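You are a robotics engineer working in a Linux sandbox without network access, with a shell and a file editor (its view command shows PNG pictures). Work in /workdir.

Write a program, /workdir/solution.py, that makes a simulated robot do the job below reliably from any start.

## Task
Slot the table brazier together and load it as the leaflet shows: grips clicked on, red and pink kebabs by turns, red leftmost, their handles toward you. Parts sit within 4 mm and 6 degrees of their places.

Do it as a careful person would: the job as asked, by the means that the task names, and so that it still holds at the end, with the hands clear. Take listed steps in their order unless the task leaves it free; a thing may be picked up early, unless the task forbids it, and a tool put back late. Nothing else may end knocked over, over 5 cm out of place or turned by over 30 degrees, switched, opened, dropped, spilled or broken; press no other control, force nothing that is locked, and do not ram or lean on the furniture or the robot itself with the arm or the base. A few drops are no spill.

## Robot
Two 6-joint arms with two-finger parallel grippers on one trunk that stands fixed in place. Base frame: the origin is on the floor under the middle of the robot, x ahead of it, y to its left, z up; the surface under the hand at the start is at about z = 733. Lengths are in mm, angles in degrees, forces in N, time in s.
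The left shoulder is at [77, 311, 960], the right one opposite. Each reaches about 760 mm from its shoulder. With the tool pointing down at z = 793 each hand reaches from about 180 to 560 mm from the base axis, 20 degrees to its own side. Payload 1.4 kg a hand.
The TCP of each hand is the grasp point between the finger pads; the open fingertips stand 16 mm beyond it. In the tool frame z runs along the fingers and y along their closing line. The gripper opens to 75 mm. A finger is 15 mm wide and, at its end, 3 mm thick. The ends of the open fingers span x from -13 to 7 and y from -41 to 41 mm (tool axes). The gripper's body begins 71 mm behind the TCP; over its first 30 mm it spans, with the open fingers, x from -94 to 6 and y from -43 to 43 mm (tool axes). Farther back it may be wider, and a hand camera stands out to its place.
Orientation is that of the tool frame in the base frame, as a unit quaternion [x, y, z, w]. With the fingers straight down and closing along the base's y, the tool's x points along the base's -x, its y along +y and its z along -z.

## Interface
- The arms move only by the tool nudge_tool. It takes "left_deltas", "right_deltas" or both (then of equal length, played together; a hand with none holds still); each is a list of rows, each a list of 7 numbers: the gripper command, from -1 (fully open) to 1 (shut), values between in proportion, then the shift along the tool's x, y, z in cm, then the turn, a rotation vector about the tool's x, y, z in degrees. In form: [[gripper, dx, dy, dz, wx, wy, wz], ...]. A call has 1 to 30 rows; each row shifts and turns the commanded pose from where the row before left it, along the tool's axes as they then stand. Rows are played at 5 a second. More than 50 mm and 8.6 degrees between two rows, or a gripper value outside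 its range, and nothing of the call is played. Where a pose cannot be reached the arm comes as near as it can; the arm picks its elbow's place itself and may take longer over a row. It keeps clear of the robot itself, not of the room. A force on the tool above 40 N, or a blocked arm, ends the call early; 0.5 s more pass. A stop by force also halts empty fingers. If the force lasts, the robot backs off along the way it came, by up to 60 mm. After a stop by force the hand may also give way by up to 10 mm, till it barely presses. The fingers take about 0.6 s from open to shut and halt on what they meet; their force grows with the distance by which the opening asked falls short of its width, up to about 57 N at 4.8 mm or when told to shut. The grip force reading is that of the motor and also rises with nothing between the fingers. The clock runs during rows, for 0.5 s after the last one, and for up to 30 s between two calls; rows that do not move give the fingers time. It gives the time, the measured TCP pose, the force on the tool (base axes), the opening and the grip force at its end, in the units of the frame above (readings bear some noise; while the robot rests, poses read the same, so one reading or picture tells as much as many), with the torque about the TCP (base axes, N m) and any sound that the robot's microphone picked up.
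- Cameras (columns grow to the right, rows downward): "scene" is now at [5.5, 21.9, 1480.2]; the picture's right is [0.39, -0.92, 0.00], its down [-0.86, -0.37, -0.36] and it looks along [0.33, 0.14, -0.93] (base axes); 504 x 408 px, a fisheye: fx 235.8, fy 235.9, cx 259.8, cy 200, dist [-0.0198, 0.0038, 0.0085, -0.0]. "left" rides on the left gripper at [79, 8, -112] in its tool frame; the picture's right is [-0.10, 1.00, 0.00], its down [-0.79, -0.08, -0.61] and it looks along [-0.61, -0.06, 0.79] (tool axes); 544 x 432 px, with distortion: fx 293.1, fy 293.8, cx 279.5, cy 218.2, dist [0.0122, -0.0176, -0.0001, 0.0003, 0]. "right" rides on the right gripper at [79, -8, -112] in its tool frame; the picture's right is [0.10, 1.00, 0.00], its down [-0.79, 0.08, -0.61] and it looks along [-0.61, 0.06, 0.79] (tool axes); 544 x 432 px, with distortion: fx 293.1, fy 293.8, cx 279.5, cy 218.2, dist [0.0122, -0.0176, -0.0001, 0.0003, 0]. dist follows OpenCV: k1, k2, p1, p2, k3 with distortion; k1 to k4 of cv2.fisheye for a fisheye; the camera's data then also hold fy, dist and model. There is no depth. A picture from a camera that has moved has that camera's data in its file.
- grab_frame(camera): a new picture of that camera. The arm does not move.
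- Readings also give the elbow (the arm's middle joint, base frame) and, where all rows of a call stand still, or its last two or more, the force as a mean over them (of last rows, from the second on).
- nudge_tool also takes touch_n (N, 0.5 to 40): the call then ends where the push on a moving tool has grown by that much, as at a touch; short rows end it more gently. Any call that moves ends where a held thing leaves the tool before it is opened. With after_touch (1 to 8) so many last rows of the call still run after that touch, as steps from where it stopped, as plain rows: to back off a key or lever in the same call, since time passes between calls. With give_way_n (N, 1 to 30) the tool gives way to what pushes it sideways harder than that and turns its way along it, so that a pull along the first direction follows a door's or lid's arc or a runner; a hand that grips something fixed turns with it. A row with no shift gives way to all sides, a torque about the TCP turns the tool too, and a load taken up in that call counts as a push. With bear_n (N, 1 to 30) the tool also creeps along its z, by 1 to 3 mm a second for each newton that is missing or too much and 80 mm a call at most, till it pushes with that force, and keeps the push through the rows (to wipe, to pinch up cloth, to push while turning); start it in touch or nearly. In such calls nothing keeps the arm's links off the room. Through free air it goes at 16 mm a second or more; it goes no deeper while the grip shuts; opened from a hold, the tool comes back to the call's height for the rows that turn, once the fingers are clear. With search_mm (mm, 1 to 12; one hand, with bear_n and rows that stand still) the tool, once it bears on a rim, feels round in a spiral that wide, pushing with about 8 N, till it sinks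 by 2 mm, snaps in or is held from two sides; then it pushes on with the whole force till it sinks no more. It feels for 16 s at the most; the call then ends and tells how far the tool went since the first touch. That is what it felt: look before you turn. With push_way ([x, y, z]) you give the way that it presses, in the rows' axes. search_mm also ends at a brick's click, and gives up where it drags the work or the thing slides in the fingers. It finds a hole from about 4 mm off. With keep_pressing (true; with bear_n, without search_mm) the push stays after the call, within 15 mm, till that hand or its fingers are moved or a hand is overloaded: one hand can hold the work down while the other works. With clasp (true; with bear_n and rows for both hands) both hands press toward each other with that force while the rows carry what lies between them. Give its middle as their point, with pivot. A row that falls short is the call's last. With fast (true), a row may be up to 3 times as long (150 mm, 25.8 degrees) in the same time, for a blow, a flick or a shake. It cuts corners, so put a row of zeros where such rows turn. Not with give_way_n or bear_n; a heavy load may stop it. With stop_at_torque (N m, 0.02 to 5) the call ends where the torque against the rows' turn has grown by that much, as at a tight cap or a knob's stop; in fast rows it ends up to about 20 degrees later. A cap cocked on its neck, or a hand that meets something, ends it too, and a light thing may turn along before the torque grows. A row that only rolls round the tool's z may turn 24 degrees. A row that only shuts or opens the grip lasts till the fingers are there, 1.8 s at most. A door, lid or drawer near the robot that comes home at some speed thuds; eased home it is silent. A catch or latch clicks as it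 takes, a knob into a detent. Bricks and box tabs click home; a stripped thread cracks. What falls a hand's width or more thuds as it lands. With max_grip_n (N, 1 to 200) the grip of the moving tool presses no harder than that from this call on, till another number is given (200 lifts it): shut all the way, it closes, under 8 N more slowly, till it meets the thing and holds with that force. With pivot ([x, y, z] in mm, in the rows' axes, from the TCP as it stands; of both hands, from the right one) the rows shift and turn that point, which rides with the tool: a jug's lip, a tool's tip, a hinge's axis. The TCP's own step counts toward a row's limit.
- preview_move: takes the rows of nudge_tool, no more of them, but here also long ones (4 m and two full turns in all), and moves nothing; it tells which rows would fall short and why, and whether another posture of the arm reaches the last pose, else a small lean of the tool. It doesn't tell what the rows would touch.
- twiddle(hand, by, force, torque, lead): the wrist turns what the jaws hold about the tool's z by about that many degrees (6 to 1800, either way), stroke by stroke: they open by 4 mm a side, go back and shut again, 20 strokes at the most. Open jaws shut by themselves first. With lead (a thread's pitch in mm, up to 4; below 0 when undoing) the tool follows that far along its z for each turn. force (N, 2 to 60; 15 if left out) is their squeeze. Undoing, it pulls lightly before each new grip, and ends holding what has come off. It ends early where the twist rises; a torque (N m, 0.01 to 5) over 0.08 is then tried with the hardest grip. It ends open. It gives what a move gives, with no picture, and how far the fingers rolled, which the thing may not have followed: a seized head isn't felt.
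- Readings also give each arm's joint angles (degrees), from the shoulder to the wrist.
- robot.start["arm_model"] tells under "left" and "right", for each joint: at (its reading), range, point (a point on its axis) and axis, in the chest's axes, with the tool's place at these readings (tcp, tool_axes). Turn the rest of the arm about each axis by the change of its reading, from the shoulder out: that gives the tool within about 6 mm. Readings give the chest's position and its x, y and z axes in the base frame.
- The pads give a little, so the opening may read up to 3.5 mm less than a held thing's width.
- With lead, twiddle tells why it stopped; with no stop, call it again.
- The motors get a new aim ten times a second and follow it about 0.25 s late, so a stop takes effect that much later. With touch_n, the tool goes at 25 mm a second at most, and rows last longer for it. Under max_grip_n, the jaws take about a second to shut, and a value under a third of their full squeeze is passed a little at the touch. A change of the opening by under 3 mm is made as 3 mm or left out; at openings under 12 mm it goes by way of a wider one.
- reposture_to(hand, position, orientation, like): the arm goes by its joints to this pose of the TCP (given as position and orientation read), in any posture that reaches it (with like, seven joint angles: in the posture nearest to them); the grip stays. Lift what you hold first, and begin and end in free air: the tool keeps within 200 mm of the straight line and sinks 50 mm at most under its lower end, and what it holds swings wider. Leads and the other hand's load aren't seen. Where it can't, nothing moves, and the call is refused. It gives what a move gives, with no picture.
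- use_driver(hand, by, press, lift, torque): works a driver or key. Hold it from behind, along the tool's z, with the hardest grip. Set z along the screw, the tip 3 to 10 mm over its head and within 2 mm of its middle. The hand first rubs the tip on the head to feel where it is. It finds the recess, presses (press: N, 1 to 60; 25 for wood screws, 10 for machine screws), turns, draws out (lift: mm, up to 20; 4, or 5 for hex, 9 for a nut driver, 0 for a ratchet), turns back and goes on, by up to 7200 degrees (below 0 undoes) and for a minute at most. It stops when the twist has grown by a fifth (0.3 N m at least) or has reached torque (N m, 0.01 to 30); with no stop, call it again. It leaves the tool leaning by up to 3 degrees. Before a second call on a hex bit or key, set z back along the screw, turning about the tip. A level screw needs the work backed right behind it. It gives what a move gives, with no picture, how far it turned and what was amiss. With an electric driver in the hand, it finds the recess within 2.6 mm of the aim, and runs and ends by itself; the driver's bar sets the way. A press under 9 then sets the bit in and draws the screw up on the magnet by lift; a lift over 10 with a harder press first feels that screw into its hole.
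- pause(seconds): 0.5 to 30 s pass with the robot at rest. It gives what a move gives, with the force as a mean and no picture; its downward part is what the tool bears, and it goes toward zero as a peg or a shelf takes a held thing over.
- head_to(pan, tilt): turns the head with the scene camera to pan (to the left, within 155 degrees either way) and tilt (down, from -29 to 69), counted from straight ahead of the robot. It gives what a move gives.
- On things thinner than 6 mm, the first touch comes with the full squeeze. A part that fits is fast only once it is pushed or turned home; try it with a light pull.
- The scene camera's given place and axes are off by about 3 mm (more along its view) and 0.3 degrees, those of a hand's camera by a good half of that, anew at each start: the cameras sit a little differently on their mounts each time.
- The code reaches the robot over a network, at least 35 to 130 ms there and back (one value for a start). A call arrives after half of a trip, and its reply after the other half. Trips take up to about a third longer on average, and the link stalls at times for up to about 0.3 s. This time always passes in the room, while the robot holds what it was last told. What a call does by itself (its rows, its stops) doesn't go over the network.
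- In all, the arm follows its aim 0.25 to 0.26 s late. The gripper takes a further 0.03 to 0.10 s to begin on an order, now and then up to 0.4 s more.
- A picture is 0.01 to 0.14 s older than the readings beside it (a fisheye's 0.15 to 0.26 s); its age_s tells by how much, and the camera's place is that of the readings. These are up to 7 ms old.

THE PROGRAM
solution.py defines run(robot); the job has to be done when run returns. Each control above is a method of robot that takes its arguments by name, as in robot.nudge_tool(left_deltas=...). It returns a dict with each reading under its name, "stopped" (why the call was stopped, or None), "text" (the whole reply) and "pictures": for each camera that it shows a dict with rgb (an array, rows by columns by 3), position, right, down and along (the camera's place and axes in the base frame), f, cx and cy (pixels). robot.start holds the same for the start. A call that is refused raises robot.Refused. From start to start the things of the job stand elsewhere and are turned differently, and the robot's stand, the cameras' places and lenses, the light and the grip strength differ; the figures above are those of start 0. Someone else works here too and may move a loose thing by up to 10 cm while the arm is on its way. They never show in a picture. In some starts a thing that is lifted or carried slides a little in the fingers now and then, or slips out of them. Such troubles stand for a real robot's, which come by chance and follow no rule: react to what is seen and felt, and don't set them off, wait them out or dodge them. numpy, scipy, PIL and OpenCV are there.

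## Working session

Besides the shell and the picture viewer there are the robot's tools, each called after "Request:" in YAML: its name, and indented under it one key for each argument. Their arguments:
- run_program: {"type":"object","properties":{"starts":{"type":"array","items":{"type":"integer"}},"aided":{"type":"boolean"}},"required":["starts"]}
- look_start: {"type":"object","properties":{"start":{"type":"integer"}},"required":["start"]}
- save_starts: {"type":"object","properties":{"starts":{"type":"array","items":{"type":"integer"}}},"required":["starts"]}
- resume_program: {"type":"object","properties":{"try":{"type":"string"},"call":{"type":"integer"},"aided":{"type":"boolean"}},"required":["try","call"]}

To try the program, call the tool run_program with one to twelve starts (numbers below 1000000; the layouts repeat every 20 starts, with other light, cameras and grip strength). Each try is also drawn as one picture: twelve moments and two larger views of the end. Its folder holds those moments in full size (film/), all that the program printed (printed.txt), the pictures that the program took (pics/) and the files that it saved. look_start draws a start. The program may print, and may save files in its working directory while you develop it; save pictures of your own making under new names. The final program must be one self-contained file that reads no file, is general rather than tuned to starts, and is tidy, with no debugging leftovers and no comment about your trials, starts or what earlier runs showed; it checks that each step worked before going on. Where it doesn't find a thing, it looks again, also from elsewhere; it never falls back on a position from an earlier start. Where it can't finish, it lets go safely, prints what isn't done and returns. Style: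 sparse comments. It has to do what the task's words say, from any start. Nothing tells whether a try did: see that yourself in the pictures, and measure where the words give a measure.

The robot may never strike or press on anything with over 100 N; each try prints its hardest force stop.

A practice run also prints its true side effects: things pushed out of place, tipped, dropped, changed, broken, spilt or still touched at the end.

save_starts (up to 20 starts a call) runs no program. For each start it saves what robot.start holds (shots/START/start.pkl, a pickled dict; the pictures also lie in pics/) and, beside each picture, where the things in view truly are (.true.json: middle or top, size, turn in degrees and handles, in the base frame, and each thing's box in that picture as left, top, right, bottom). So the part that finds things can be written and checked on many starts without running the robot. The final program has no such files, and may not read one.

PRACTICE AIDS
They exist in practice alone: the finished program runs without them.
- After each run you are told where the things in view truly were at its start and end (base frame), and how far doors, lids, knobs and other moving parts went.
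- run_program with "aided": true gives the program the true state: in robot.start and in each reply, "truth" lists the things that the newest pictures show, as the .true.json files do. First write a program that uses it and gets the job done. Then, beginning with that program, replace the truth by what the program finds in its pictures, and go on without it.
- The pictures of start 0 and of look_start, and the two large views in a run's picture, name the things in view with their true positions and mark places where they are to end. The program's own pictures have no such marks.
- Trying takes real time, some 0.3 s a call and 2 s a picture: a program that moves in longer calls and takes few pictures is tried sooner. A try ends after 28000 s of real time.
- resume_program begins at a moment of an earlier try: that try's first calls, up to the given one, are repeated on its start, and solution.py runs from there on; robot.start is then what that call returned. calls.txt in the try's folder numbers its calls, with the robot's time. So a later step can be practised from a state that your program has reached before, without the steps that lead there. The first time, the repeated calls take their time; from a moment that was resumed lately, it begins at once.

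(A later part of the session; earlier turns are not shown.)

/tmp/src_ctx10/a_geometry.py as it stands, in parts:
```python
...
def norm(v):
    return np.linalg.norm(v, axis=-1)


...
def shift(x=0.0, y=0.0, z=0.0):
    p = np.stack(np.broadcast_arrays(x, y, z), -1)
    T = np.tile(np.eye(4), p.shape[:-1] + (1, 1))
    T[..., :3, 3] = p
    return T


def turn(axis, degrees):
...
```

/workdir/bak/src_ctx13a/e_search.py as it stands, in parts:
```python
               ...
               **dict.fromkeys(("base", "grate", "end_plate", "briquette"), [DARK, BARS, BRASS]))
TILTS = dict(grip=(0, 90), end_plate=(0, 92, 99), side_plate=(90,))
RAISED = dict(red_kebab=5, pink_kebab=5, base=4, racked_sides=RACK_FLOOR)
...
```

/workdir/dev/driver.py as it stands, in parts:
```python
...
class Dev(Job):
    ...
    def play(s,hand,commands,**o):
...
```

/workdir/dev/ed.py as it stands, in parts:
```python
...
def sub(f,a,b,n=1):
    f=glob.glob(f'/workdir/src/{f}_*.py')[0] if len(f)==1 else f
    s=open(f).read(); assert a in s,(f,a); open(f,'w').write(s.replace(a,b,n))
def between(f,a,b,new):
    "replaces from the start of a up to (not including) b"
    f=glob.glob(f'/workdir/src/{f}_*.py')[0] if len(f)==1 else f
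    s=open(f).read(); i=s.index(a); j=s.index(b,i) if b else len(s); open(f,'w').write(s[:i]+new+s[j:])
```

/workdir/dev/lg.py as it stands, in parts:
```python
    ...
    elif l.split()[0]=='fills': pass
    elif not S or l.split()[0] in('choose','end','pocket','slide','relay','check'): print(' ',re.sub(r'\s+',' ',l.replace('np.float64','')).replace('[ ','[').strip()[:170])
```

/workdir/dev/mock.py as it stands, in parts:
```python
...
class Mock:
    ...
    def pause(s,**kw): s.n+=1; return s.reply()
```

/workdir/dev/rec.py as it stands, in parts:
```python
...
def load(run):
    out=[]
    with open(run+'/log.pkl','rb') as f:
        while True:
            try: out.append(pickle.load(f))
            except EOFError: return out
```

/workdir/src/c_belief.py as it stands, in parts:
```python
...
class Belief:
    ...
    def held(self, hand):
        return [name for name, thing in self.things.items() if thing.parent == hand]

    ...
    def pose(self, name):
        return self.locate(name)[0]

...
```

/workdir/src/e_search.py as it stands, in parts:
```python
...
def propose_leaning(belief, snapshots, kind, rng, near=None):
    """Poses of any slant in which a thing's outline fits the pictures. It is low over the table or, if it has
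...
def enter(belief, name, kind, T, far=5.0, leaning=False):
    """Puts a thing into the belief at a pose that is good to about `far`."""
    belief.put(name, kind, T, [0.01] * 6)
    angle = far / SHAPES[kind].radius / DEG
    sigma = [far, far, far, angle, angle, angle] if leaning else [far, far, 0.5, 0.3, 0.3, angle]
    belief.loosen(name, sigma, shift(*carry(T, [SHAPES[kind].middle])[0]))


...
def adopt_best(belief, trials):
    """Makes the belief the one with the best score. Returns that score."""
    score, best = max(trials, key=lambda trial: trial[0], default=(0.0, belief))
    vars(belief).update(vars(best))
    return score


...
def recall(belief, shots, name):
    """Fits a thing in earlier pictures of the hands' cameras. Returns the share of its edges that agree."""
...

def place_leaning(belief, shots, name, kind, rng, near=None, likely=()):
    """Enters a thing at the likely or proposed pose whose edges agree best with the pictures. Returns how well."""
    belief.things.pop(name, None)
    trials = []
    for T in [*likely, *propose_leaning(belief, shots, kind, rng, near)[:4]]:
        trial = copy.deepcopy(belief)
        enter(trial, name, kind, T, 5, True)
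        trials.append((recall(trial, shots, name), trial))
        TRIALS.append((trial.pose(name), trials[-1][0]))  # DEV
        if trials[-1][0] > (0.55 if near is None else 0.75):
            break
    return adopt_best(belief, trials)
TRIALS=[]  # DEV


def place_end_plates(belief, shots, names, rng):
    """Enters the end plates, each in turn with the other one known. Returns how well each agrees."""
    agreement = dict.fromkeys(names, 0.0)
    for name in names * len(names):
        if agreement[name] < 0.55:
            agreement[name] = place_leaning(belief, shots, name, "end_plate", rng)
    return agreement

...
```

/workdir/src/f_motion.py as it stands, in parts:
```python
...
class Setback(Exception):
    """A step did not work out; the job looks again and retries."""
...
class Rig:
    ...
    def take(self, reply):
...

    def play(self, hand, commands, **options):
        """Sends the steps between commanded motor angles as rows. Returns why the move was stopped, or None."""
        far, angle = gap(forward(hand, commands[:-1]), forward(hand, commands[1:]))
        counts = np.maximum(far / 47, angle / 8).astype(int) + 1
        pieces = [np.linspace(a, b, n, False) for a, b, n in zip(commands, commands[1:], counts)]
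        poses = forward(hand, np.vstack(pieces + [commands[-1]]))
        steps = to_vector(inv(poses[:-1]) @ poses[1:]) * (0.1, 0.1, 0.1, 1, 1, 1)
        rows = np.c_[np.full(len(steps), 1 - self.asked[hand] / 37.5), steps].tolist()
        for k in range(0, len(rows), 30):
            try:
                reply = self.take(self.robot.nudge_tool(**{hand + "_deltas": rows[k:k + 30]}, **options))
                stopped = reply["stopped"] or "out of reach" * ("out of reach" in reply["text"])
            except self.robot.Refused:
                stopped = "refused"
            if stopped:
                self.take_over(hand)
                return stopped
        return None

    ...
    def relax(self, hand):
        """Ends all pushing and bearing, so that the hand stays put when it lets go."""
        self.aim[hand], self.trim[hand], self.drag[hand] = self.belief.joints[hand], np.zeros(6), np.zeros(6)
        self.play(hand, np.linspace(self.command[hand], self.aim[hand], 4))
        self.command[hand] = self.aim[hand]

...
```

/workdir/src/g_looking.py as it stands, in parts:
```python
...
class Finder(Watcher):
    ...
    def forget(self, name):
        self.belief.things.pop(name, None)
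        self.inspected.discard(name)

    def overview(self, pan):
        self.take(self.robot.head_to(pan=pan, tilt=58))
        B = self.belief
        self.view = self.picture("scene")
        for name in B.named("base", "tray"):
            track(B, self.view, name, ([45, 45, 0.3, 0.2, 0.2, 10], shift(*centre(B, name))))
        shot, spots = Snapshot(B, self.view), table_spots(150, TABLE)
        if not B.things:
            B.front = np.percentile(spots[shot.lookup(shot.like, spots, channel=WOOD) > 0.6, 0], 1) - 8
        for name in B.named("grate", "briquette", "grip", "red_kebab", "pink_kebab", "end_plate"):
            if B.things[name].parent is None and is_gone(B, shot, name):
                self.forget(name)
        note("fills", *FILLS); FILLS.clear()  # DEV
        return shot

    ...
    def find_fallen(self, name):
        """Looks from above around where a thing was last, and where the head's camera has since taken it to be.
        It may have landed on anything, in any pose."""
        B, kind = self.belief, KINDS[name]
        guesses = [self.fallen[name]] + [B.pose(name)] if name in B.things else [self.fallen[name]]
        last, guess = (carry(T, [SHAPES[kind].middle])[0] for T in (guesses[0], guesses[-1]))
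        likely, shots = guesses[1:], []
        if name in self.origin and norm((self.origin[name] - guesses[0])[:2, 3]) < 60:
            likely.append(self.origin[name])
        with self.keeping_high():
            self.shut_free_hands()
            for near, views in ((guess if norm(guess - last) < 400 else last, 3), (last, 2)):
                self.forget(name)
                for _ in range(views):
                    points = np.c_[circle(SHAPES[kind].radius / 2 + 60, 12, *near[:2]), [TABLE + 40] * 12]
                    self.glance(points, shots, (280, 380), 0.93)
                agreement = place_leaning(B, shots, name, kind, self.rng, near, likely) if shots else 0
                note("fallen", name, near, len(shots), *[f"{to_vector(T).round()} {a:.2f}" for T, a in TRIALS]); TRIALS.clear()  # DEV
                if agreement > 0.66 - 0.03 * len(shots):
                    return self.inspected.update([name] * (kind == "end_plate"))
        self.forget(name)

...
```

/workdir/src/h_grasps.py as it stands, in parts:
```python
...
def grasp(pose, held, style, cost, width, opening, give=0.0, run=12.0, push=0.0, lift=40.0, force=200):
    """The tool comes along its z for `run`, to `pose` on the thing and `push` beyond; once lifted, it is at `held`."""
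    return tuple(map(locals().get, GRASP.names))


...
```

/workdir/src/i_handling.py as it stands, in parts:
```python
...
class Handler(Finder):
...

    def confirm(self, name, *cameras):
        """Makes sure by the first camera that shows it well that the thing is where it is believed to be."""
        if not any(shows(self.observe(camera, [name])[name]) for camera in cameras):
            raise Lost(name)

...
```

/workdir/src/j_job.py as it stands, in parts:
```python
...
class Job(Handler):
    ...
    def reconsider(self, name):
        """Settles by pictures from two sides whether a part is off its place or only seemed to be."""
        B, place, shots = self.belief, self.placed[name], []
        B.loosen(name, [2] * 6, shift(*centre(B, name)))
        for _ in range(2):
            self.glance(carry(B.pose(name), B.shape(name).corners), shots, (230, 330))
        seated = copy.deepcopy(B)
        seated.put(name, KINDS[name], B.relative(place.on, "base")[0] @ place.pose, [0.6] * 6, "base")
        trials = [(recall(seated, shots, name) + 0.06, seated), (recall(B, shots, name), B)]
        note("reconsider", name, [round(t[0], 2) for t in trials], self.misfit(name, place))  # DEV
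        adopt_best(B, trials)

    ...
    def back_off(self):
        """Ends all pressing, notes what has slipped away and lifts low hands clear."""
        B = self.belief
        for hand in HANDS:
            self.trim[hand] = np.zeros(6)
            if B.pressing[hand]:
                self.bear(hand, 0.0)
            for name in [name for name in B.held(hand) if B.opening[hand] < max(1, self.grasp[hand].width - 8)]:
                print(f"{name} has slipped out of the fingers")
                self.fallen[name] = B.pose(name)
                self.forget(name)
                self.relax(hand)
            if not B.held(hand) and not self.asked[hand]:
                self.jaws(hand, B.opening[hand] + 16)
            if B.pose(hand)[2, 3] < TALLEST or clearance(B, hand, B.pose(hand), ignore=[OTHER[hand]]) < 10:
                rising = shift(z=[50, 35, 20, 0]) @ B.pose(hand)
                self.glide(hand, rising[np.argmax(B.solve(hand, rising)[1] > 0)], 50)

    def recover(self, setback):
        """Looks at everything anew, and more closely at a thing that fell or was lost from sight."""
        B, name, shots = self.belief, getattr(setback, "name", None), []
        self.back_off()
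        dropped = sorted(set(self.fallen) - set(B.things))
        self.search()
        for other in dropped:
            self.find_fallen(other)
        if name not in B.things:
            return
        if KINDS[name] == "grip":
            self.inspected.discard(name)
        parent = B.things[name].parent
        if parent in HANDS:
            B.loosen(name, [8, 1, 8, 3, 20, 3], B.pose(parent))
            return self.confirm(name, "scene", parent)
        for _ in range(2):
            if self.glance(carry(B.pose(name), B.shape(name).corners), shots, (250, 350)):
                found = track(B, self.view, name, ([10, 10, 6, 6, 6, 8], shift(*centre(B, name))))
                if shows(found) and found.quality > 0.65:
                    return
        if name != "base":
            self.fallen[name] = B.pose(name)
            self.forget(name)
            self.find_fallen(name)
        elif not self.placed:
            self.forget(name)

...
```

```bash
cd /workdir/dev; python3 lg.py 054_start72 | grep -v "^fills\|doubt\|  dip\|  blind\|  mouth\|  halt\|  down\|  at grasp" | cut -c1-330 | sed -n 18,100p; echo ======; python3 lg.py 054_start88 | grep -v "^fills\|doubt\|  dip\|  blind\|  mouth\|  halt\|  down\|  at grasp" | cut -c1-330 | sed -n 18,100p
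```

```text
CK 92 E2 clock 186 t=220
  put end_plate1 left ('end_plate', 1) [inf inf]
  taking [0.3 -0.6 1. ]
  closed 2.9 [-0.7 0.1 0.3 0.1 -0. -0.1]
CK 107 E2 clock 214 E1:5/0/9 t=253
  put end_plate1 right ('end_plate', 1) [inf 0.4]
  placed [-0.2 -0. -0.2 -0.5 0. 0.1]
CK 121 E1 clock 234 t=276
  choose ('left', 'side_plate1') flat [0.9 0. 60.9 179.4 0. -14.1] 0.8
  closed 2.9 [-1.7 -1.4 -0.4 0.3 -0.1 -0.1]
  in hand 2.9 [-1.5 -0. -0.5 -0.1 -0. 0. ]
CK 131 E1 clock 251 t=291
  put side_plate1 left ('side_plate', 0) [0.5 inf]
  !! f_motion.Setback: the move was stopped carry_on:34 carry_on:309 put:36 put:211 go:265 travel:257
  fallen side_plate1 [390.2 300.1 896.5] 3 [386. 333. 739. 1. -1. -90.] 0.24 [351. 327. 759. 68. 71. 71.] 0.81
CK 145 E1 clock 276 t=319
  choose ('left', 'side_plate2') flat [0.9 0. 60.9 179.4 0. -14.1] 0.8
  !! f_motion.Lost: lost sight of side_plate2 fetch:347 pick:82 seize:20 seize:65 confirm:27
CK 154 E1 clock 298 t=337
  choose ('left', 'side_plate2') flat [-1.9 0. 60.7 0. 162. 0. ] 1.2
  closed 2.9 [-0.4 0.6 -0.4 -0.4 0. 0.2]
  in hand 2.9 [-0.5 -0.3 -0.8 0. 0.5 -0.1]
CK 163 E1 clock 311 t=350
  put side_plate2 left ('side_plate', 0) [inf 0.5]
  DROP ['side_plate2'] [356. 268.1 945.9]
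  !! f_motion.Setback: the move was stopped carry_on:34 carry_on:309 put:36 put:211 go:265 travel:257
  fallen side_plate2 [356.6 268.1 945.7] 3 [418. 170. 747. 2. 11. 179.] 0.39 [394. 167. 747. 6. -30. -177.] 0.36 [390. 173. 755. 5. 27. 178.] 0.38 [426. 167. 751. -11. -16.
  fallen side_plate2 [356.6 268.1 945.7] 5 [400. 156. 752. -19. -5. -0.] 0.44 [397. 155. 754. 4. 32. 177.] 0.47 [429. 167. 748. 6. 30. 177.] 0.38 [413. 191. 817. 161. 0. -0
CK 183 E1 clock 366 S1:43/3 t=429
  choose ('right', 'side_plate1') skew [-0.2 5.3 -0.2 54.9 -49. 150.9] 22.4
  !! f_motion.Lost: lost sight of side_plate1 fetch:347 pick:82 seize:20 seize:65 confirm:27
  fallen side_plate2 [356.6 268.1 945.7] 3 [205. 189. 757. 82. 23. 13.] 0.30 [200. 187. 746. 71. 15. 21.] 0.33 [219. 215. 754. 88. -10. -8.] 0.30 [205. 182. 772. 90. 30. 13
  fallen side_plate2 [356.6 268.1 945.7] 5 [187. 190. 754. 0. -3. 88.] 0.26 [192. 267. 840. 113. 126. -10.] 0.40 [181. 257. 838. 120. 125. -3.] 0.32 [209. 232. 750. 80. -10
  fallen side_plate1 [389.2 329.6 758.2] 3 [379. 333. 738. -1. 1. -91.] 0.22 [499. 273. 821. -22. 113. 108.] 0.18 [515. 281. 789. -12. 129. 108.] 0.21 [514. 279. 787. -16. 
  fallen side_plate1 [389.2 329.6 758.2] 5 [381. 333. 737. 5. -4. -90.] 0.23 [380. 331. 742. 8. -1. -90.] 0.22 [448. 325. 790. 89. -87. -57.] 0.31 [379. 322. 753. 11. 1. -8
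CK 222 E1 clock 476 t=553
  !! f_motion.Setback: no side_plate found fetch:343
  fallen side_plate1 [389.2 329.6 758.2] 3 [381. 333. 738. 3. -3. -91.] 0.21 [366. 320. 828. -121. 123. -18.] 0.33 [365. 343. 832. -121. 123. -17.] 0.44 [365. 322. 829. -11
  fallen side_plate1 [389.2 329.6 758.2] 5 [385. 336. 738. -0. -1. -90.] 0.27 [387. 326. 836. 125. -126. -6.] 0.42 [383. 312. 832. 124. -125. -3.] 0.38 [378. 305. 760. 73. 
  fallen side_plate2 [356.6 268.1 945.7] 3 [264. 239. 785. 89. 10. -16.] 0.31 [262. 237. 774. 92. 9. -13.] 0.30 [260. 164. 775. -17. -118. -124.] 0.27 [274. 171. 807. -21. 
  fallen side_plate2 [356.6 268.1 945.7] 5 [441. 315. 800. 92. -97. -46.] 0.25 [431. 320. 813. 105. -101. -44.] 0.30 [433. 306. 807. 106. -95. -51.] 0.25 [443. 309. 794. 97
CK 272 E1 clock 604 t=684
  !! f_motion.Setback: no way to take a side_plate to its place fetch:347 choose:236
CK 288 E1 clock 640 S1:939/30 S2:945/30 t=713
  !! f_motion.Setback: no way to take a side_plate to its place fetch:347 choose:236
CK 290 E1 clock 642 S1:939/30 S2:945/30 t=714
  !! f_motion.Setback: no way to take a side_plate to its place fetch:347 choose:236
CK 290 end t=715
======
CK 97 E2 clock 200 t=242
  put end_plate1 left ('end_plate', 1) [inf inf]
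  taking [-0.1 -1. 0.6]
  closed 2.8 [-0.1 0.7 0.7 0.5 -0.3 0. ]
CK 114 E2 clock 233 t=280
  put end_plate1 right ('end_plate', 1) [inf 0.8]
  placed [0.4 -0.2 -0.9 0.2 0. -0.2]
CK 128 E1 clock 254 t=307
  choose ('left', 'side_plate1') flat [0.9 0. 60.9 179.4 0. -14.1] 0.9
  closed 2.8 [-1. -0.8 -0.5 0.1 -0.2 -0.2]
  in hand 2.8 [-0.1 0.2 -0.8 -0.4 -0.1 0.2]
CK 137 E1 clock 271 t=322
  put side_plate1 left ('side_plate', 0) [0.6 inf]
  DROP ['side_plate1'] [438.6 216.8 929.1]
  !! f_motion.Setback: the move was stopped carry_on:34 carry_on:309 put:36 put:211 go:265 travel:257
  fallen side_plate1 [438.5 217. 928.9] 3 [363. 214. 766. 26. -109. -111.] 0.78
CK 153 E1 clock 300 t=356
  choose ('left', 'side_plate2') flat [0.9 0. 60.9 179.4 0. -14.1] 1.0
  closed 2.9 [0.4 -4.9 -2.9 1.1 -0.3 -0.4]
  DROP ['side_plate2'] [499.8 335.6 807.5]
  !! f_motion.Setback: side_plate2 did not come along fetch:347 pick:86
CK 169 E1 clock 332 S2:340/28 t=387
  put side_plate2 left ('side_plate', 0) [0.6 inf]
  !! f_motion.Lost: lost sight of side_plate2 carry_on:34 carry_on:309 put:36 put:228 compare:194
  fallen side_plate2 [516. 341.8 734.5] 3 [479. 344. 734. 71. 66. 66.] 0.16 [520. 377. 794. 99. -62. -25.] 0.17 [510. 272. 776. 28. 77. 101.] 0.15 [502. 278. 780. 34. 93. 9
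  fallen side_plate2 [422.4 16.6 882. ] 5 [479. 344. 734. 71. 66. 66.] 0.17 [225. 103. 784. 94. 39. 12.] 0.17 [252. 64. 788. 2. -119. -102.] 0.18 [238. 132. 799. 91. 35. 12
CK 193 E1 clock 392 t=459
  choose ('right', 'side_plate1') skew [60.5 3.4 -1.3 30.1 33.1 -170.4] 16.9
  !! f_motion.Setback: missed side_plate1 fetch:347 pick:82 seize:20 seize:78
  fallen side_plate2 [522.7 346.3 734.5] 3 [485. 346. 734. 69. 69. 69.] 0.14 [510. 389. 794. 100. -62. -30.] 0.16 [497. 405. 772. 94. -48. -33.] 0.20 [508. 401. 778. 92. -5
  fallen side_plate2 [422.4 16.6 882. ] 5 [485. 346. 734. 69. 69. 69.] 0.15 [392. 9. 825. 127. -124. -5.] 0.55 [386. 20. 754. -0. 3. 92.] 0.47 [387. 3. 749. -7. -4. -88.] 0
CK 223 E1 clock 471 S2:250/67 t=528
  choose ('left', 'side_plate2') flat [-57.3 0. 7.5 31.3 0. 177.3] 9.6
  closed 0.0 [-0.9 0.9 -0.9 -0. -0. 0. ]
  !! f_motion.Setback: missed side_plate2 fetch:347 pick:82 seize:20 seize:78
CK 236 E1 clock 499 S2:250/67 t=547
  choose ('right', 'side_plate2') flat [60. 0. 8. 0. -0. 0.] 8.7
  closed 0.0 [0.3 0.4 -0.4 -0.1 0.1 -0.2]
  !! f_motion.Setback: missed side_plate2 fetch:347 pick:82 seize:20 seize:78
CK 250 E1 clock 524 S2:250/67 t=562
  choose ('left', 'side_plate2') flat [62.7 0. 7.5 31.3 0. 177.3] 9.5
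  closed 0.0 [-0.6 -0.6 -0.9 0.1 -0.1 0.1]
  !! f_motion.Setback: missed side_plate2 fetch:347 pick:82 seize:20 seize:78
CK 265 E1 clock 548 S2:250/68 t=578
  choose ('right', 'side_plate2') flat [-65.1 0. 6.1 0. -40. 0. ] 9.9
  !! f_motion.Lost: lost sight of side_plate2 fetch:347 pick:82 seize:20 seize:65 confirm:27
CK 270 end t=588
```

```bash
cd /workdir/dev; cat rec.py; cat > t68.py <<'EOF'
from rec import load
import glob,os
for run in sorted(glob.glob('/workdir/runs/0[345]*')):
    try: L=list(load(run))
    except Exception as e: continue
    for i,(n,name,kw,r) in enumerate(L):
        if isinstance(r,dict) and 'left the tool' in str(r.get('stopped')):
            h='left' if 'left_deltas' in kw else 'right'
            prev=[x[3] for x in L[:i] if h+'_grip_width' in x[3]][-1:]
            nxt=[x[3] for x in L[i+1:i+6] if h+'_grip_width' in x[3]][:2]
            print(os.path.basename(run),n,h,[p[h+'_grip_width'] for p in prev],r[h+'_grip_width'],[p[h+'_grip_width'] for p in nxt],r[h+'_position'],r.get('heard'))
EOF
timeout 550 python3 t68.py
```

```text
import pickle,copy,os,time
class Recorder:
    "wraps the robot; logs calls and replies"
    def __init__(s,robot):
        s.r=robot; s.start=robot.start; s.Refused=robot.Refused; s.n=0; s.npic=0; s.f=open('log.pkl','ab'); s.truth=robot.start.get('truth')
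        s.dump('start',{},robot.start)
    def dump(s,name,kw,r):
        r=dict(r); r['pictures']={c:{k:v for k,v in p.items() if k!='rgb'} for c,p in (r.get('pictures') or {}).items()}
        pickle.dump((s.n,name,kw,r),s.f); s.f.flush()
    def __getattr__(s,name):
        f=getattr(s.r,name)
        def g(**kw):
            s.n+=1; r=f(**kw); s.dump(name,kw,r)
            if r.get('truth') is not None: s.truth=r['truth']
            return r
        return g
def load(run):
    out=[]
    with open(run+'/log.pkl','rb') as f:
        while True:
            try: out.append(pickle.load(f))
            except EOFError: return out
031_start27 415 left [15.1] 0.0 [] [303.4, 202.8, 900.6] None
035_start36 489 right [23.3] 0.0 [0.0, 16.0] [548.7, -369.1, 834.2] None
042_start40 209 left [35.3] 3.8 [0.0, 16.1] [463.9, 101.8, 899.4] None
042_start40 227 left [35.3] 20.3 [0.0, 16.1] [304.6, 331.9, 800.8] None
044_start30 337 left [14.8] 0.0 [0.0, 16.0] [382.1, -122.8, 796.5] None
044_start30 351 left [14.8] 0.0 [0.0, 16.0] [436.3, -36.6, 893.7] None
044_start47 160 left [2.8] 0.0 [0.0, 16.0] [454.5, -10.7, 880.1] None
044_start76 499 right [23.4] 11.5 [0.0, 15.8] [511.4, -349.0, 813.5] None
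045_start30 337 left [10.4] 0.0 [0.0, 16.0] [378.8, -123.4, 794.1] None
045_start30 354 left [10.8] 0.0 [0.0, 16.0] [408.3, -89.8, 913.5] None
046_start50 496 right [23.2] 8.2 [0.8, 16.6] [281.6, -19.5, 965.0] None
046_start50 521 left [21.1] 0.0 [0.0, 16.1] [382.6, 286.7, 978.9] None
046_start62 139 left [2.9] 0.0 [0.0, 16.0] [419.4, 282.5, 870.7] None
050_start82 227 left [67.0] 51.8 [34.0, 50.0] [159.7, 560.1, 776.5] None
053_start65 303 left [35.5] 31.5 [30.3, 30.3] [448.2, 79.0, 814.2] None
053_start67 294 left [35.0] 17.3 [0.0, 16.0] [293.8, 263.0, 898.3] None
053_start67 402 right [59.1] 0.0 [0.0, 16.0] [304.4, -34.6, 792.1] None
053_start67 644 right [23.0] 5.9 [0.0, 16.0] [474.9, -99.4, 882.7] None
054_start64 132 left [2.9] 0.0 [0.0, 0.0] [392.8, 436.1, 855.5] None
054_start72 132 left [2.9] 0.0 [0.0, 16.1] [394.2, 295.5, 918.5] None
054_start88 166 left [2.9] 0.0 [0.0, 0.0] [501.1, 334.3, 858.9] None
```

```bash
cd /workdir/dev; python3 lg.py 054_start71 -p | grep -v "^fills\|doubt\|  dip\|  blind\|  halt\|  at grasp" | cut -c1-300 | awk '/CK 1[0-9][0-9]/{f=1} f' | sed -n 8,100p
```

```text
  put end_plate1 left ('end_plate', 1) [inf inf]
  [116] L r1:21/84/2.7 r3:16/85/0.5 B:18/99/1.2 E1*:42/93/1.3
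  [119] R E1*:42/92/1.3
  [121] R E1*:45/93/3.0
  taking [-1.4 -0.7 0.3]
  closed 2.7 [-1.5 -0.6 0.3 0. 0.1 0.1]
  [129] R G:69/89/1.4 E2:16/87/1.0 B:13/92/0.6 E1*:37/90/0.4
CK 129 E2 clock 247 E1:7/0/46 t=286
  put end_plate1 right ('end_plate', 1) [inf 1.]
  [131] R T:9/93/0.9 r1:9/85/0.5 r3:9/88/0.4 E1*:38/88/0.5 B*:10/78/0.4
  [134] R T:9/93/0.3 r3:10/83/0.2 r1:10/81/0.4 E1*:38/90/0.4 B*:11/100/0.5
  [135] L Q2:19/88/0.6 g1:10/97/0.2 g2:9/91/0.4 E1*:33/81/2.1 B*:18/81/1.3
  mouth [0.1 -1.7 29. -0.2 0.2 0.1] [0.4 0.3 0.4 0.2 0.3 0.2]
  down [-0.9 -0.7 -0.4 -0.2 0.1 -0.1] [-0.6 -0.6 2.7]
  [145] L T:12/57/0.2 Q2:19/92/0.5 B:12/90/0.7 E1*:37/88/1.8
  placed [-0.4 -0.3 -0.6 -0.4 0.1 0.2]
CK 145 E1 clock 271 t=315
  choose ('left', 'side_plate1') flat [0.9 0. 60.9 179.4 0. -14.1] 0.6
  [150] L G:136/87/1.4 S2:51/81/0.6 S1*:59/75/0.9
  closed 2.7 [0.6 0.3 -1.4 0.3 0.1 0.1]
  [155] L G:136/86/0.8 S2:58/81/0.6 S1*:39/89/1.4
  in hand 2.7 [0.6 0.1 -1.5 -0.5 0.1 0.3]
CK 155 E1 clock 292 t=333
  put side_plate1 left ('side_plate', 0) [0.4 inf]
  DROP ['side_plate1'] [448. 439.3 864.4]
  !! f_motion.Setback: the move was stopped carry_on:34 carry_on:309 put:36 put:211 go:265 travel:257
  [167] L G:49/90/0.7 Q1:21/93/0.5 S2:47/84/0.5 Q2:15/95/0.4
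  [169] L G:120/77/0.5 Q1:18/93/1.4 S2:28/78/1.2 Q2:11/96/1.0
  [171] L G:132/81/1.6 S2:26/81/0.4
  fallen side_plate1 [448.5 439.2 868.4] 3 [630. -544. 805. 180. 0. 0.] 0.06 [454. 435. 739. 7. -6. -89.] 0.58 [453. 432. 746. 9. -3. -89.] 0.60 [453. 415. 751. 2. -11. -90
CK 171 E1 clock 321 S1:39/0 t=367
  choose ('left', 'side_plate1') flat [0.9 0. 60.9 179.4 0. -14.1] 0.8
  [174] L G:139/88/0.9 S2:40/85/1.2 S1*:51/85/1.3
  closed 3.0 [-1.5 -5.4 0.4 1. -0.2 -0.2]
  [179] L G:142/87/1.9 S2:49/80/0.8 S1*:37/76/1.5
  in hand 2.7 [-1.1 0.2 3.7 0.1 -0.5 0.2]
CK 179 E1 clock 338 S1:35/1 t=383
  put side_plate1 left ('side_plate', 0) [0.4 inf]
  [181] L E1:26/83/0.6 Q2:18/93/1.9 g1:13/96/0.5 S1*:37/77/0.5 B*:11/99/0.8
  [184] L E1:25/92/0.9 Q2:19/95/0.4 g1:13/94/0.4 S1*:37/81/0.4 B*:10/95/0.5
  [185] R G:59/85/2.1 Q1:15/87/1.2 E2:14/84/0.9 S1*:50/55/3.1 B*:5/100/0.5
  mouth [0.7 0.9 64. -0.2 -1.9 -0. ] [0.6 0.3 0.4 0.2 0.2 0.2]
  [190] L E1:24/92/1.1 Q2:19/97/1.3 g1:14/95/0.1 S1*:36/71/0.3
  down [2.7 1.7 2.2 0.2 -0.3 0.1] [-1.8 2. 5.2]
  [200] R G:59/82/1.2 E2:20/93/0.9 Q1:15/89/0.8 S1*:37/14/0.5
  !! f_motion.Lost: lost sight of side_plate1 carry_on:34 carry_on:309 put:36 put:266
  [206] L E1:31/85/2.1 B:19/78/1.8 S1:46/88/3.7 Q1:17/87/1.8
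CK 206 S1 clock 386 S1:46/1 t=446
  [208] L E1:31/69/1.7 B:18/96/0.6 S1:38/84/1.1 r3:15/75/0.4
  [210] L E1:27/66/2.7 B:26/97/1.5 E2:33/93/0.7 r3:19/78/1.1
  reconsider side_plate1 [(0.45), (0.53)] [0.5 -5.6 3.2 -4.8 2.7 1.8]
  choose ('left', 'side_plate1') flat [0.9 0. 60.9 179.4 0. -14.1] 0.7
  [213] L E1:25/82/1.4 Q2:20/91/2.3 g1:14/93/0.6 S1*:38/92/2.1
  closed 3.0 [0.2 0.7 -0.3 -0.5 -0.1 0.1]
  [219] L E1:25/90/1.9 Q2:19/96/2.2 g1:14/97/0.2 S1*:35/100/4.9
  in hand 3.0 [4.7 -0.2 5. 2.4 -7.4 0.1]
CK 219 E1 clock 406 S1:47/0 t=468
  put side_plate1 left ('side_plate', 0) [0.5 inf]
  [221] L E1:21/86/1.0 Q2:19/95/1.3 g1:13/86/0.1 S1*:22/97/0.9 B*:11/97/0.3
  [226] L E1:21/87/1.9 Q2:18/95/0.6 g1:13/90/0.2 S1*:22/99/0.6 B*:10/96/0.2
  [227] R T:20/75/1.3 p1:18/86/0.3 p2:18/95/0.5 S1*:52/37/1.0 B*:12/97/0.8
  mouth [-0.2 -0.2 71.4 0.2 0.5 -0.1] [5.2 0.3 3.6 0.2 3.7 0.2]
  [234] L E1:21/90/1.1 Q2:19/97/1.7 g1:14/94/0.1 S1*:22/97/0.3
  down [3.4 1.9 1.9 0.6 -0.1 0.4] [-1.7 3. 4.9]
  [244] R T:19/71/0.3 p1:18/86/0.5 p2:18/95/0.5 S1*:41/5/0.8
  !! f_motion.Lost: lost sight of side_plate1 carry_on:34 carry_on:309 put:36 put:266
  [250] L B:20/99/0.9 T:14/79/1.1 E1:19/48/0.5 p1:17/65/0.4
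  [252] L E1:32/68/2.7 G:24/88/1.8 S1:59/72/3.5 Q1:22/96/0.4
CK 252 S1 clock 454 S1:48/3 t=532
  [254] L E1:32/78/2.5 S1:58/69/1.5 B:19/80/1.2 r3:18/61/0.9
  [256] L G:45/78/1.3 S1:60/72/2.3 Q1:21/92/0.9 B:16/88/0.9
  reconsider side_plate1 [(0.41), (0.52)] [-4.4 0.3 -1.1 -0.9 8.5 2.1]
  choose ('left', 'side_plate1') flat [1.9 0. 60.7 177.8 0. -28.2] 1.1
  [259] L E1:30/84/2.1 Q2:20/95/2.2 g1:14/95/0.6 S1*:37/96/1.2
  closed 2.7 [-2.5 0. -0.8 0.3 0.4 -0.1]
  [266] L E1:32/90/2.6 Q2:20/94/2.3 g1:14/96/0.5 S1*:38/81/1.9
  in hand 2.7 [0.8 0.2 0.9 -0.1 -1.8 0.5]
CK 266 E1 clock 479 S1:50/0 t=554
  put side_plate1 left ('side_plate', 0) [0.4 inf]
  [268] L E1:28/88/0.8 Q2:19/98/1.4 g1:13/91/0.4 S1*:38/76/0.4 B*:12/93/1.2
  [271] L E1:29/73/2.0 Q2:19/99/0.7 g1:14/93/0.4 S1*:38/75/0.6 B*:12/83/1.2
  [272] R r1:20/86/0.6 T:16/88/0.4 r3:17/87/0.7 S1*:46/39/3.7 B*:15/94/0.8
  mouth [-0.7 -1.6 72.6 -0.1 0.3 0. ] [2.6 0.3 2. 0.2 1.7 0.2]
  [277] L E1:27/85/1.4 Q2:20/99/1.0 g1:14/92/0.3 S1*:38/81/0.4
  down [-0.5 1.5 0.8 0.2 0.5 -0. ] [-1.2 -0.2 3.9]
  [285] R B:19/74/0.5 r1:20/85/0.4 T:16/81/0.4 S1*:54/14/0.5
  !! f_motion.Lost: lost sight of side_plate1 carry_on:34 carry_on:309 put:36 put:266
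  [291] L E1:28/76/1.7 B:24/97/1.7 S1:58/60/3.6 T:16/88/0.7
  [293] L E1:25/78/2.2 B:22/98/1.3 S1:52/27/0.5 E2:22/81/0.4
  [298] L B:16/98/0.6 E1:19/65/0.6 r3:14/72/0.4 p1:14/70/0.2
  [300] L E1:33/66/1.7 B:16/72/1.9 T:13/48/0.5 p1:17/63/0.4
  [302] L E1:31/71/1.7 T:17/52/0.8 B:16/81/1.1 Q1:17/92/0.6
  fallen side_plate1 [429.3 87.7 807.8] 3 [424. 80. 780. -7. 10. 102.] 0.46 [502. 127. 745. 72. -14. -21.] 0.27 [506. 124. 753. 74. -10. -25.] 0.27 [497. 126. 751. 85. -18.
```

```bash
cd /workdir/runs; grep -H "reconsider" 0[45]*/dev.log | sed 's/np.float64//g' | cut -c1-150; echo; grep -h "check " 05[0-3]*/dev.log | awk '{print $2,$3,$4}' | sed 's/[0-9] / /' | awk '{k=$1; n[k]++; s[k]+=$3; if(!(k in m)|| ($3<m[k] && $2>15))m[k]=$3} END{for(k in n)print k,n[k],s[k]/n[k],m[k]}'
```

```text
053_start65/dev.log:    reconsider briquette2 [(0.47), (0.75)] [ 0.1  3.6 -0.2  0.3 -0.9 -0.3]
053_start67/dev.log:    reconsider end_plate2 [(0.82), (0.76)] [ 1.   1.  -1.4  0.5 -0.1 -0.1]
053_start76/dev.log:    reconsider briquette1 [(0.4), (0.47)] [-2.5 -2.7  0.1  0.6 -0.1 -0. ]
053_start76/dev.log:    reconsider briquette2 [(0.14), (0.38)] [ 1.3  4.7  1.8 -1.5  0.4  0.1]
054_start61/dev.log:    reconsider briquette1 [(0.6), (0.73)] [ 3.1  3.8 -1.3 -2.5  0.8  0.3]
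054_start69/dev.log:    reconsider grate [(0.88), (0.81)] [-0.7  1.5  0.4 -0.9  0.6  0.2]
054_start69/dev.log:    reconsider briquette2 [(0.48), (0.64)] [-0.5  2.8 -3.4  0.5  0.1 -0.1]
054_start71/dev.log:    reconsider side_plate1 [(0.45), (0.53)] [ 0.5 -5.6  3.2 -4.8  2.7  1.8]
054_start71/dev.log:    reconsider side_plate1 [(0.41), (0.52)] [-4.4  0.3 -1.1 -0.9  8.5  2.1]
054_start71/dev.log:    reconsider side_plate1 [(0.51), (0.41)] [ -0.6 -20.   -2.7 -14.5   3.3   2.6]
054_start71/dev.log:    reconsider briquette2 [(0.63), (0.64)] [ 1.   2.7 -0.2 -1.2 -0.1  0. ]
054_start74/dev.log:    reconsider briquette2 [(0.59), (0.73)] [ 1.3  4.2 -0.1 -1.2 -0.1  0.3]

red_kebab 36 0.879444 0.71
pink_kebab 36 0.886667 0.75
grip 24 0.772917 0.87
```

```bash
cd /workdir; sed -n 10,75p src/e_search.py; cat src/b_shapes.py | sed -n 95,215p
```

```text
               side_plate=[DARK, BARS, BRASS, BROWN, WHITE],
               **dict.fromkeys(("base", "grate", "end_plate", "briquette"), [DARK, BARS, BRASS]))
TILTS = dict(grip=(0, 90), end_plate=(0, 92, 99), side_plate=(0, 90))
FLIPS = dict(end_plate=95, side_plate=75)
RAISED = dict(red_kebab=5, pink_kebab=5, base=4, racked_sides=RACK_FLOOR)


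def slab(xs, ys, zs, colour):
    return np.array(list(itertools.product(xs, ys, zs)), float), colour


OUTLINES = {kind: [solid for solid in shape.solids if solid[1] != ANY] for kind, shape in SHAPES.items()}
OUTLINES.update(leaflet=OUTLINES["leaflet"][:1], grate=[slab((-114, 114), (-59, 59), (0, 4), BARS)],
                side_plate=[slab((-140, 140), (-1.5, 1.5), (0, 72), BRASS)],
                racked_sides=[slab((-140, 140), (y - 1.5, y + 1.5), (0, 72), BRASS) for y in (0, RACK_PITCH)])


def square(size):
    return np.ones((size, size), np.uint8)


def ramp(value, low, high):
    return np.clip((value - low) / (high - low), 0, 1)


def table_spots(front, height):
    return np.column_stack(grid(np.arange(front, 840, 5.0), np.arange(-550, 590, 5.0), height))


def paint(mask, view, points):
    uv = view.project(points[points[:, 2] > 15])
    if len(uv) > 2:
        cv2.fillConvexPoly(mask, cv2.convexHull(np.clip(uv, -2000, 2000).round().astype(np.int32)), 1)


def silhouette(belief, view, camera, names, grow):
    mask = np.zeros(view.size[::-1], np.uint8)
    for name in names:
        T, s = inv(camera) @ belief.pose(name), belief.shape(name)
        for _, skin in s.hulls[:s.body if name == view.camera else None]:
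            paint(mask, view, carry(T, skin))
    return cv2.dilate(mask, square(2 * grow + 1))


class Snapshot:
    """A picture sorted by colour, with the place that it was taken from."""

    def __init__(self, belief, view):
        self.view, self.pose, self.joints = view, belief.pose(view.key), dict(belief.joints)
        self.hidden = self.mask(belief, HANDS, 4)
        self.paint(self.hidden, np.column_stack(grid((0, DECK[0]), np.linspace(-DECK[1], DECK[1], 9), DECK[2])))
        for hand in set(HANDS) - {view.camera}:
            for ball, radius in zip(arm_spheres(hand, belief.pose(hand)), ARM_RADII):
                self.paint(self.hidden, ball + np.vstack([np.eye(3), -np.eye(3)]) * radius * 1.2)
        features = view.features - self.wood(self.hidden | self.mask(belief, belief.things))
        light = features[..., 0].copy()
        features[..., 0] = np.clip(light, -0.7, 0.2)
        miss = norm((features[..., None, :] - PALETTE) / (0.2, 0.3, 0.2)) ** 2
        odds = np.exp((miss.min(-1, keepdims=True) - miss) / 2)
        like = list(np.moveaxis(odds / odds.sum(-1, keepdims=True), -1, 0))
        like[DARK] = np.maximum(like[DARK] + like[WHITE] * ramp(light, -0.05, -0.25), ramp(light, -0.45, -0.6) / 2)
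        reach = 2 * int(view.focal[0] * 14 / (self.pose[2, 3] - TABLE)) + 1
        like[WHITE] = cv2.morphologyEx(like[WHITE], cv2.MORPH_CLOSE, square(reach + 4))
        _, hue, saturation = np.moveaxis(cv2.blur(features, (3, 3)), -1, 0)
        like[BRASS] = ramp(light, -0.05, -0.18) * ramp(hue, 0.16, 0.04) * ramp(np.abs(saturation), 0.4, 0.25)
        like[BRASS] -= cv2.morphologyEx(like[BRASS], cv2.MORPH_OPEN, square(4 * reach))
    t = (phase + np.arange(n) * 360 / n) * DEG
    return np.c_[x + r * np.cos(t), y + r * np.sin(t)]


FLOOR, END_X, SIDE_Y, LEDGE, TAB_TOP, SIDE_RISE, NOTCH = 9.0, 122.0, 65.0, 35.0, 125.0, 30.0, 67.0
NOTCHES = (-95, -57, -19, 19, 57, 95)


def base_shape():
    s = Shape()
    s.block((-148, 148), (-100.5, 100.5), (4, FLOOR), DARK)
    s.prism(rounded(150, 102.5, 10), (12, 17.3), DARK, ends=(1,), face=0)
    for a in (1, -1):
        s.block((-144, 144), sorted((a * 98.5, a * 102.5)), (5.5, 17.3), DARK)
        s.block(sorted((a * 146, a * 150)), (-96, 96), (5.5, 17.3), DARK)
        for b in (1, -1):
            x0, x1 = a * END_X - 8, a * END_X + 8
            s.block((x0, x1), sorted((b * 70, b * 97)), (FLOOR, 29), ANY)
            for x, out in ((x0, -1), (x1, 1)):
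                s.line((x, b * 70, 29), (x, b * 97, 29), ((out, 0, 0), UP), ANY, (25, 4))
            s.line((x0, b * 97, 29), (x1, b * 97, 29), ((0, b, 0), UP), ANY, (25, 4))
    s.slack = 1.3
    s.prism(rounded(150, 102.5, 10), (10, 15), DARK, ends=(0,))
    return s.finish(20)


def end_plate_shape():
    s = Shape()
    s.prism(mirrored([(90, 0), (90, 91), (86, 95), (70, 95), (67, 92), (67, 60), (63, 60), (63, 92), (60, 95),
                      (15, 95), (15, 121), (11, TAB_TOP)]), (-1.5, 1.5), DARK, UPRIGHT)
    for xs, zs in [((-90, 90), (0, 60)), ((-63, 63), (60, 95)), ((67, 90), (60, 95)), ((-90, -67), (60, 95)),
                   ((-15, 15), (95, TAB_TOP))]:
        s.block(xs, (-1.5, 1.5), zs, DARK)
    s.block((-45, 45), (-16, 16), (LEDGE - 4, LEDGE), DARK, edges=True)
    return s.finish()


def side_plate_shape():
    s = Shape()
    half = [(117, 0), (120, 3), (120, 30), (124, 30), (124, 3), (127, 0), (140, 0), (140, 71), (136, 75)]
    for x in NOTCHES[:2:-1]:
        half += [(x + 9, 75), (x + 6, NOTCH), (x - 6, NOTCH), (x - 9, 75)]
    s.prism(mirrored(half), (-1.5, 1.5), ANY, UPRIGHT)
    for x in range(-90, 91, 30):
        s.prism(circle(4.5, 8, x, 28)[::-1], (-1.5, 1.5), ANY, UPRIGHT)
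    for xs, zs in [((-120, 120), (0, 30)), ((124, 140), (0, 30)), ((-140, -124), (0, 30)), ((-140, 140), (30, NOTCH))]:
        s.block(xs, (-1.5, 1.5), zs, ANY)
    for a, b in zip((-148,) + NOTCHES, NOTCHES + (148,)):
        s.block((a + 8, b - 8), (-1.5, 1.5), (NOTCH, 75), ANY)
    return s.finish()


def grate_shape():
    s = Shape()
    s.prism(mirrored([(113.7, -58.4), (113.7, 58.4)]), (0, 3), DARK, face=7)
    bars = np.linspace(-55.3, 55.3, 9)
    for y in bars:
        s.block((-114, 114), (y - 3, y + 3), (0, 3), DARK)
    for x in (-110, 0, 110):
        s.block((x - 3.7, x + 3.7), (-58.4, 58.4), (0, 3), DARK)
    for a in (1, -1):
        x0, x1 = sorted((a * 3.5, a * 106.2))
        for y0, y1 in zip(bars[:-1] + 3, bars[1:] - 3):
            s.prism([(x0, y0), (x0, y1), (x1, y1), (x1, y0)], (0, 3), DARK, face=7)
        for y in (-22.5, 22.5):
            s.block(sorted((a * 36, a * 97)), (y - 3, y + 3), (3, 12), DARK)
    s.block((-2.2, 2.2), (-13.5, 13.5), (3, 31.5), DARK, edges=True)
    return s.finish(20)


def briquette_shape():
    s = Shape()
    s.prism(circle(18, 6), (-43, 43), DARK, LENGTHWISE, solid=True)
    return s.finish()


def grip_shape():
    s = Shape()
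    s.prism(mirrored([(29.6, 0.4), (29.6, 25.6)]), (-6.1, 6.1), BROWN, UPRIGHT, solid=True)
    return s.finish(8)


def kebab_shape(meat, radius):
    s = Shape()
    s.slack = 0.55
    s.prism(rounded(7.3, 6.1, 2.5, 3), (-159.3, -96), BROWN, LENGTHWISE, solid=True, face=0, creases=False)
    for xs in ((-96, -48), (48, 89.5)):
        s.block(xs, (-4.6, 4.6), (-1, 1), ANY, edges=True)
    s.slack = 1.3
    s.prism(circle(radius, 10), (-52, 52), meat, LENGTHWISE, solid=True, ends=(), face=0, creases=False)
    return s.finish()


def tray_shape():
    s = Shape()
    s.block((-142, 142), (-149, 149), (0, 4), WHITE)
    s.slack = 1.2
    s.prism(rounded(144, 151, 14), (3, 10), WHITE, face=0)
    for a in (1, -1):
        s.block((-138, 138), sorted((a * 147, a * 151)), (0, 11), WHITE)
        s.block(sorted((a * 140, a * 144)), (-145, 145), (0, 11), WHITE)
    return s.finish(30)


RACK_PITCH, RACK_FLOOR = 55.0, 6.0


def rack_shape():
    s = Shape()
    for x in (-40, 40):
        s.block((x - 9, x + 9), (-28, 3 * RACK_PITCH + 28), (0, RACK_FLOOR), ANY)
        for k in range(4):
            s.block((x - 9, x + 9), (k * RACK_PITCH - 11, k * RACK_PITCH + 11), (RACK_FLOOR, 22), ANY)
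    return s.finish(30)


def leaflet_shape():
    s = Shape()
    s.prism(mirrored([(210, 0), (210, 306)]), (-5, 0), WHITE, turn("x", 59), solid=True, ends=(1,))
    s.solid([(x, y, z) for x in (-210, 210) for y, z in ((5, 0), (160, 0), (160, 250))], WHITE)
    return s.finish(60)
```

```bash
cd /workdir/dev; cat ed.py; python3 - <<'EOF'
from ed import *
sub('i','''    def confirm(self, name, *cameras):''','''    def play(self, hand, commands, **options):
        """Also notices when a part has slipped out of the fingers."""
        B, stopped = self.belief, super().play(hand, commands, **options)
        if stopped and B.held(hand):
            self.take(self.robot.pause(seconds=1.5))
        for holder, name in [(holder, name) for holder in HANDS for name in B.held(holder) if name != "base"]:
            if B.opening[holder] < max(1, self.grasp[holder].width - 8):
                self.give_up_on(name)
                self.relax(holder)
                raise Setback(f"{name} has slipped out of the fingers")
        return stopped

    def confirm(self, name, *cameras):''')
sub('g','''    def overview(self, pan):''','''    def give_up_on(self, name):
        """Keeps only a note of where the thing was last."""
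        self.fallen[name] = self.belief.pose(name)
        self.forget(name)

    def overview(self, pan):''')
sub('j','''            for name in [name for name in B.held(hand) if B.opening[hand] < max(1, self.grasp[hand].width - 8)]:
                print(f"{name} has slipped out of the fingers")
                self.fallen[name] = B.pose(name)
                self.forget(name)
                self.relax(hand)
''','')
sub('j','"""Ends all pressing, notes what has slipped away and lifts low hands clear."""','"""Ends all pressing and lifts low hands clear."""')
sub('j','''            self.fallen[name] = B.pose(name)
            self.forget(name)
            self.find_fallen(name)''','''            self.give_up_on(name)
            self.find_fallen(name)''')
sub('j','''(recall(B, shots, name), B)]''','''(max(recall(B, shots, name), 0.6), B)]''')
sub('e','''TILTS = dict(grip=(0, 90), end_plate=(0, 92, 99), side_plate=(0, 90))''','''TILTS = dict(grip=(0, 90), end_plate=(0, 92, 99), side_plate=(90, 0))''')
EOF
grep -n "TILTS" ../src/*.py
```

```text
import glob
def sub(f,a,b,n=1):
    f=glob.glob(f'/workdir/src/{f}_*.py')[0] if len(f)==1 else f
    s=open(f).read(); assert a in s,(f,a); open(f,'w').write(s.replace(a,b,n))
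def between(f,a,b,new):
    "replaces from the start of a up to (not including) b"
    f=glob.glob(f'/workdir/src/{f}_*.py')[0] if len(f)==1 else f
    s=open(f).read(); i=s.index(a); j=s.index(b,i) if b else len(s); open(f,'w').write(s[:i]+new+s[j:])
../src/e_search.py:12:TILTS = dict(grip=(0, 90), end_plate=(0, 92, 99), side_plate=(90, 0))
../src/e_search.py:215:    poses = scatter(belief, shots, kind, turn("x", rng.choice(TILTS.get(kind, [0]), 3000)), rng)
../src/e_search.py:268:    turns = turn("y", pitch * fallen) @ turn("x", rng.choice(TILTS.get(kind, [0]), count) + roll)
```

```bash
cd /workdir/dev; python3 - <<'EOF'
from ed import *
sub('e','side_plate=(90, 0))','side_plate=(90,))')
sub('e','''    turns = turn("y", pitch * fallen) @ turn("x", rng.choice(TILTS.get(kind, [0]), count) + roll)''',
'''    turns = turn("y", pitch * fallen) @ turn("x", rng.choice(sorted({0, *TILTS.get(kind, ())}), count) + roll)''')
between('e','def place_leaning(','TRIALS=[]','''def place_leaning(belief, shots, name, kind, rng, near=None, likely=()):
    """Enters a thing at the likely or proposed pose whose edges agree best with the pictures. Returns how well."""
    belief.things.pop(name, None)
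    trials = []

    def agreement(T):
        trial = copy.deepcopy(belief)
        enter(trial, name, kind, T, 5, True)
        trials.append((recall(trial, shots, name), trial))
        TRIALS.append((trial.pose(name), trials[-1][0]))  # DEV
        return trials[-1][0]

    for T in [*likely, *propose_leaning(belief, shots, kind, rng, near)[:4]]:
        if agreement(T) > (0.55 if near is None else 0.75):
            break
    score = adopt_best(belief, trials)
    if kind == "side_plate":
        # A row of notches also fits fairly well one notch farther along.
        for T in belief.pose(name) @ shift(x=[38, -38]):
            agreement(T)
    return max(score, adopt_best(belief, trials))
''')
sub('j','dropped = sorted(set(self.fallen) - set(B.things))','dropped = sorted(self.fallen)')
sub('g','''        likely, shots = guesses[1:], []
        if name in self.origin and norm((self.origin[name] - guesses[0])[:2, 3]) < 60:
            likely.append(self.origin[name])''','''        likely, shots = guesses[1:], []
        if name in self.origin and norm((self.origin[name] - guesses[0])[:2, 3]) < 100:
            likely.append(self.origin[name])''')
EOF
grep -n "def shift" -A8 ../src/a_geometry.py; grep -n "fallen" ../src/*.py | grep -v DEV
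```

```text
34:def shift(x=0.0, y=0.0, z=0.0):
35-    p = np.stack(np.broadcast_arrays(x, y, z), -1)
36-    T = np.tile(np.eye(4), p.shape[:-1] + (1, 1))
37-    T[..., :3, 3] = p
38-    return T
39-
40-
41-def turn(axis, degrees):
42-    angle = np.asarray(degrees, float) * DEG
../src/e_search.py:234:def fallen_evidence(belief, shot):
../src/e_search.py:249:    fallen near a point, lies on whatever is there."""
../src/e_search.py:250:    fallen, count = near is not None, 16000
../src/e_search.py:251:    shots = [(shot, fallen_evidence(belief, shot) if fallen else shot.evidence(belief, ["leaflet"]))
../src/e_search.py:253:    heights = relief(belief, set(belief.things) - {"leaflet"} if fallen else ())
../src/e_search.py:254:    points = SHAPES[kind].skin if fallen else outline(kind)[0]
../src/e_search.py:260:        return shift(z=np.clip(lift, 0, 8 if fallen else 30) - low) @ poses
../src/e_search.py:265:        return outline_match(shots, kind, poses, reach) * ramp(fill, -0.2 * fallen, 0.8)
../src/e_search.py:268:    turns = turn("y", pitch * fallen) @ turn("x", rng.choice(sorted({0, *TILTS.get(kind, ())}), count) + roll)
../src/g_looking.py:137:        self.inspected, self.origin, self.fallen = set(), {}, {}
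../src/g_looking.py:148:        self.fallen[name] = self.belief.pose(name)
../src/g_looking.py:241:    def find_fallen(self, name):
../src/g_looking.py:245:        guesses = [self.fallen[name]] + [B.pose(name)] if name in B.things else [self.fallen[name]]
../src/h_grasps.py:32:    """Pinches on the ledge of a fallen end plate. Taken askew, the plate turns square to the pads as it lifts."""
../src/h_grasps.py:59:    """Pinches on the raised rims of a fallen plate, askew like those on a ledge."""
../src/i_handling.py:96:        self.fallen.pop(name, None)
../src/j_job.py:431:        dropped = sorted(self.fallen)
../src/j_job.py:434:            self.find_fallen(other)
../src/j_job.py:450:            self.find_fallen(name)
```

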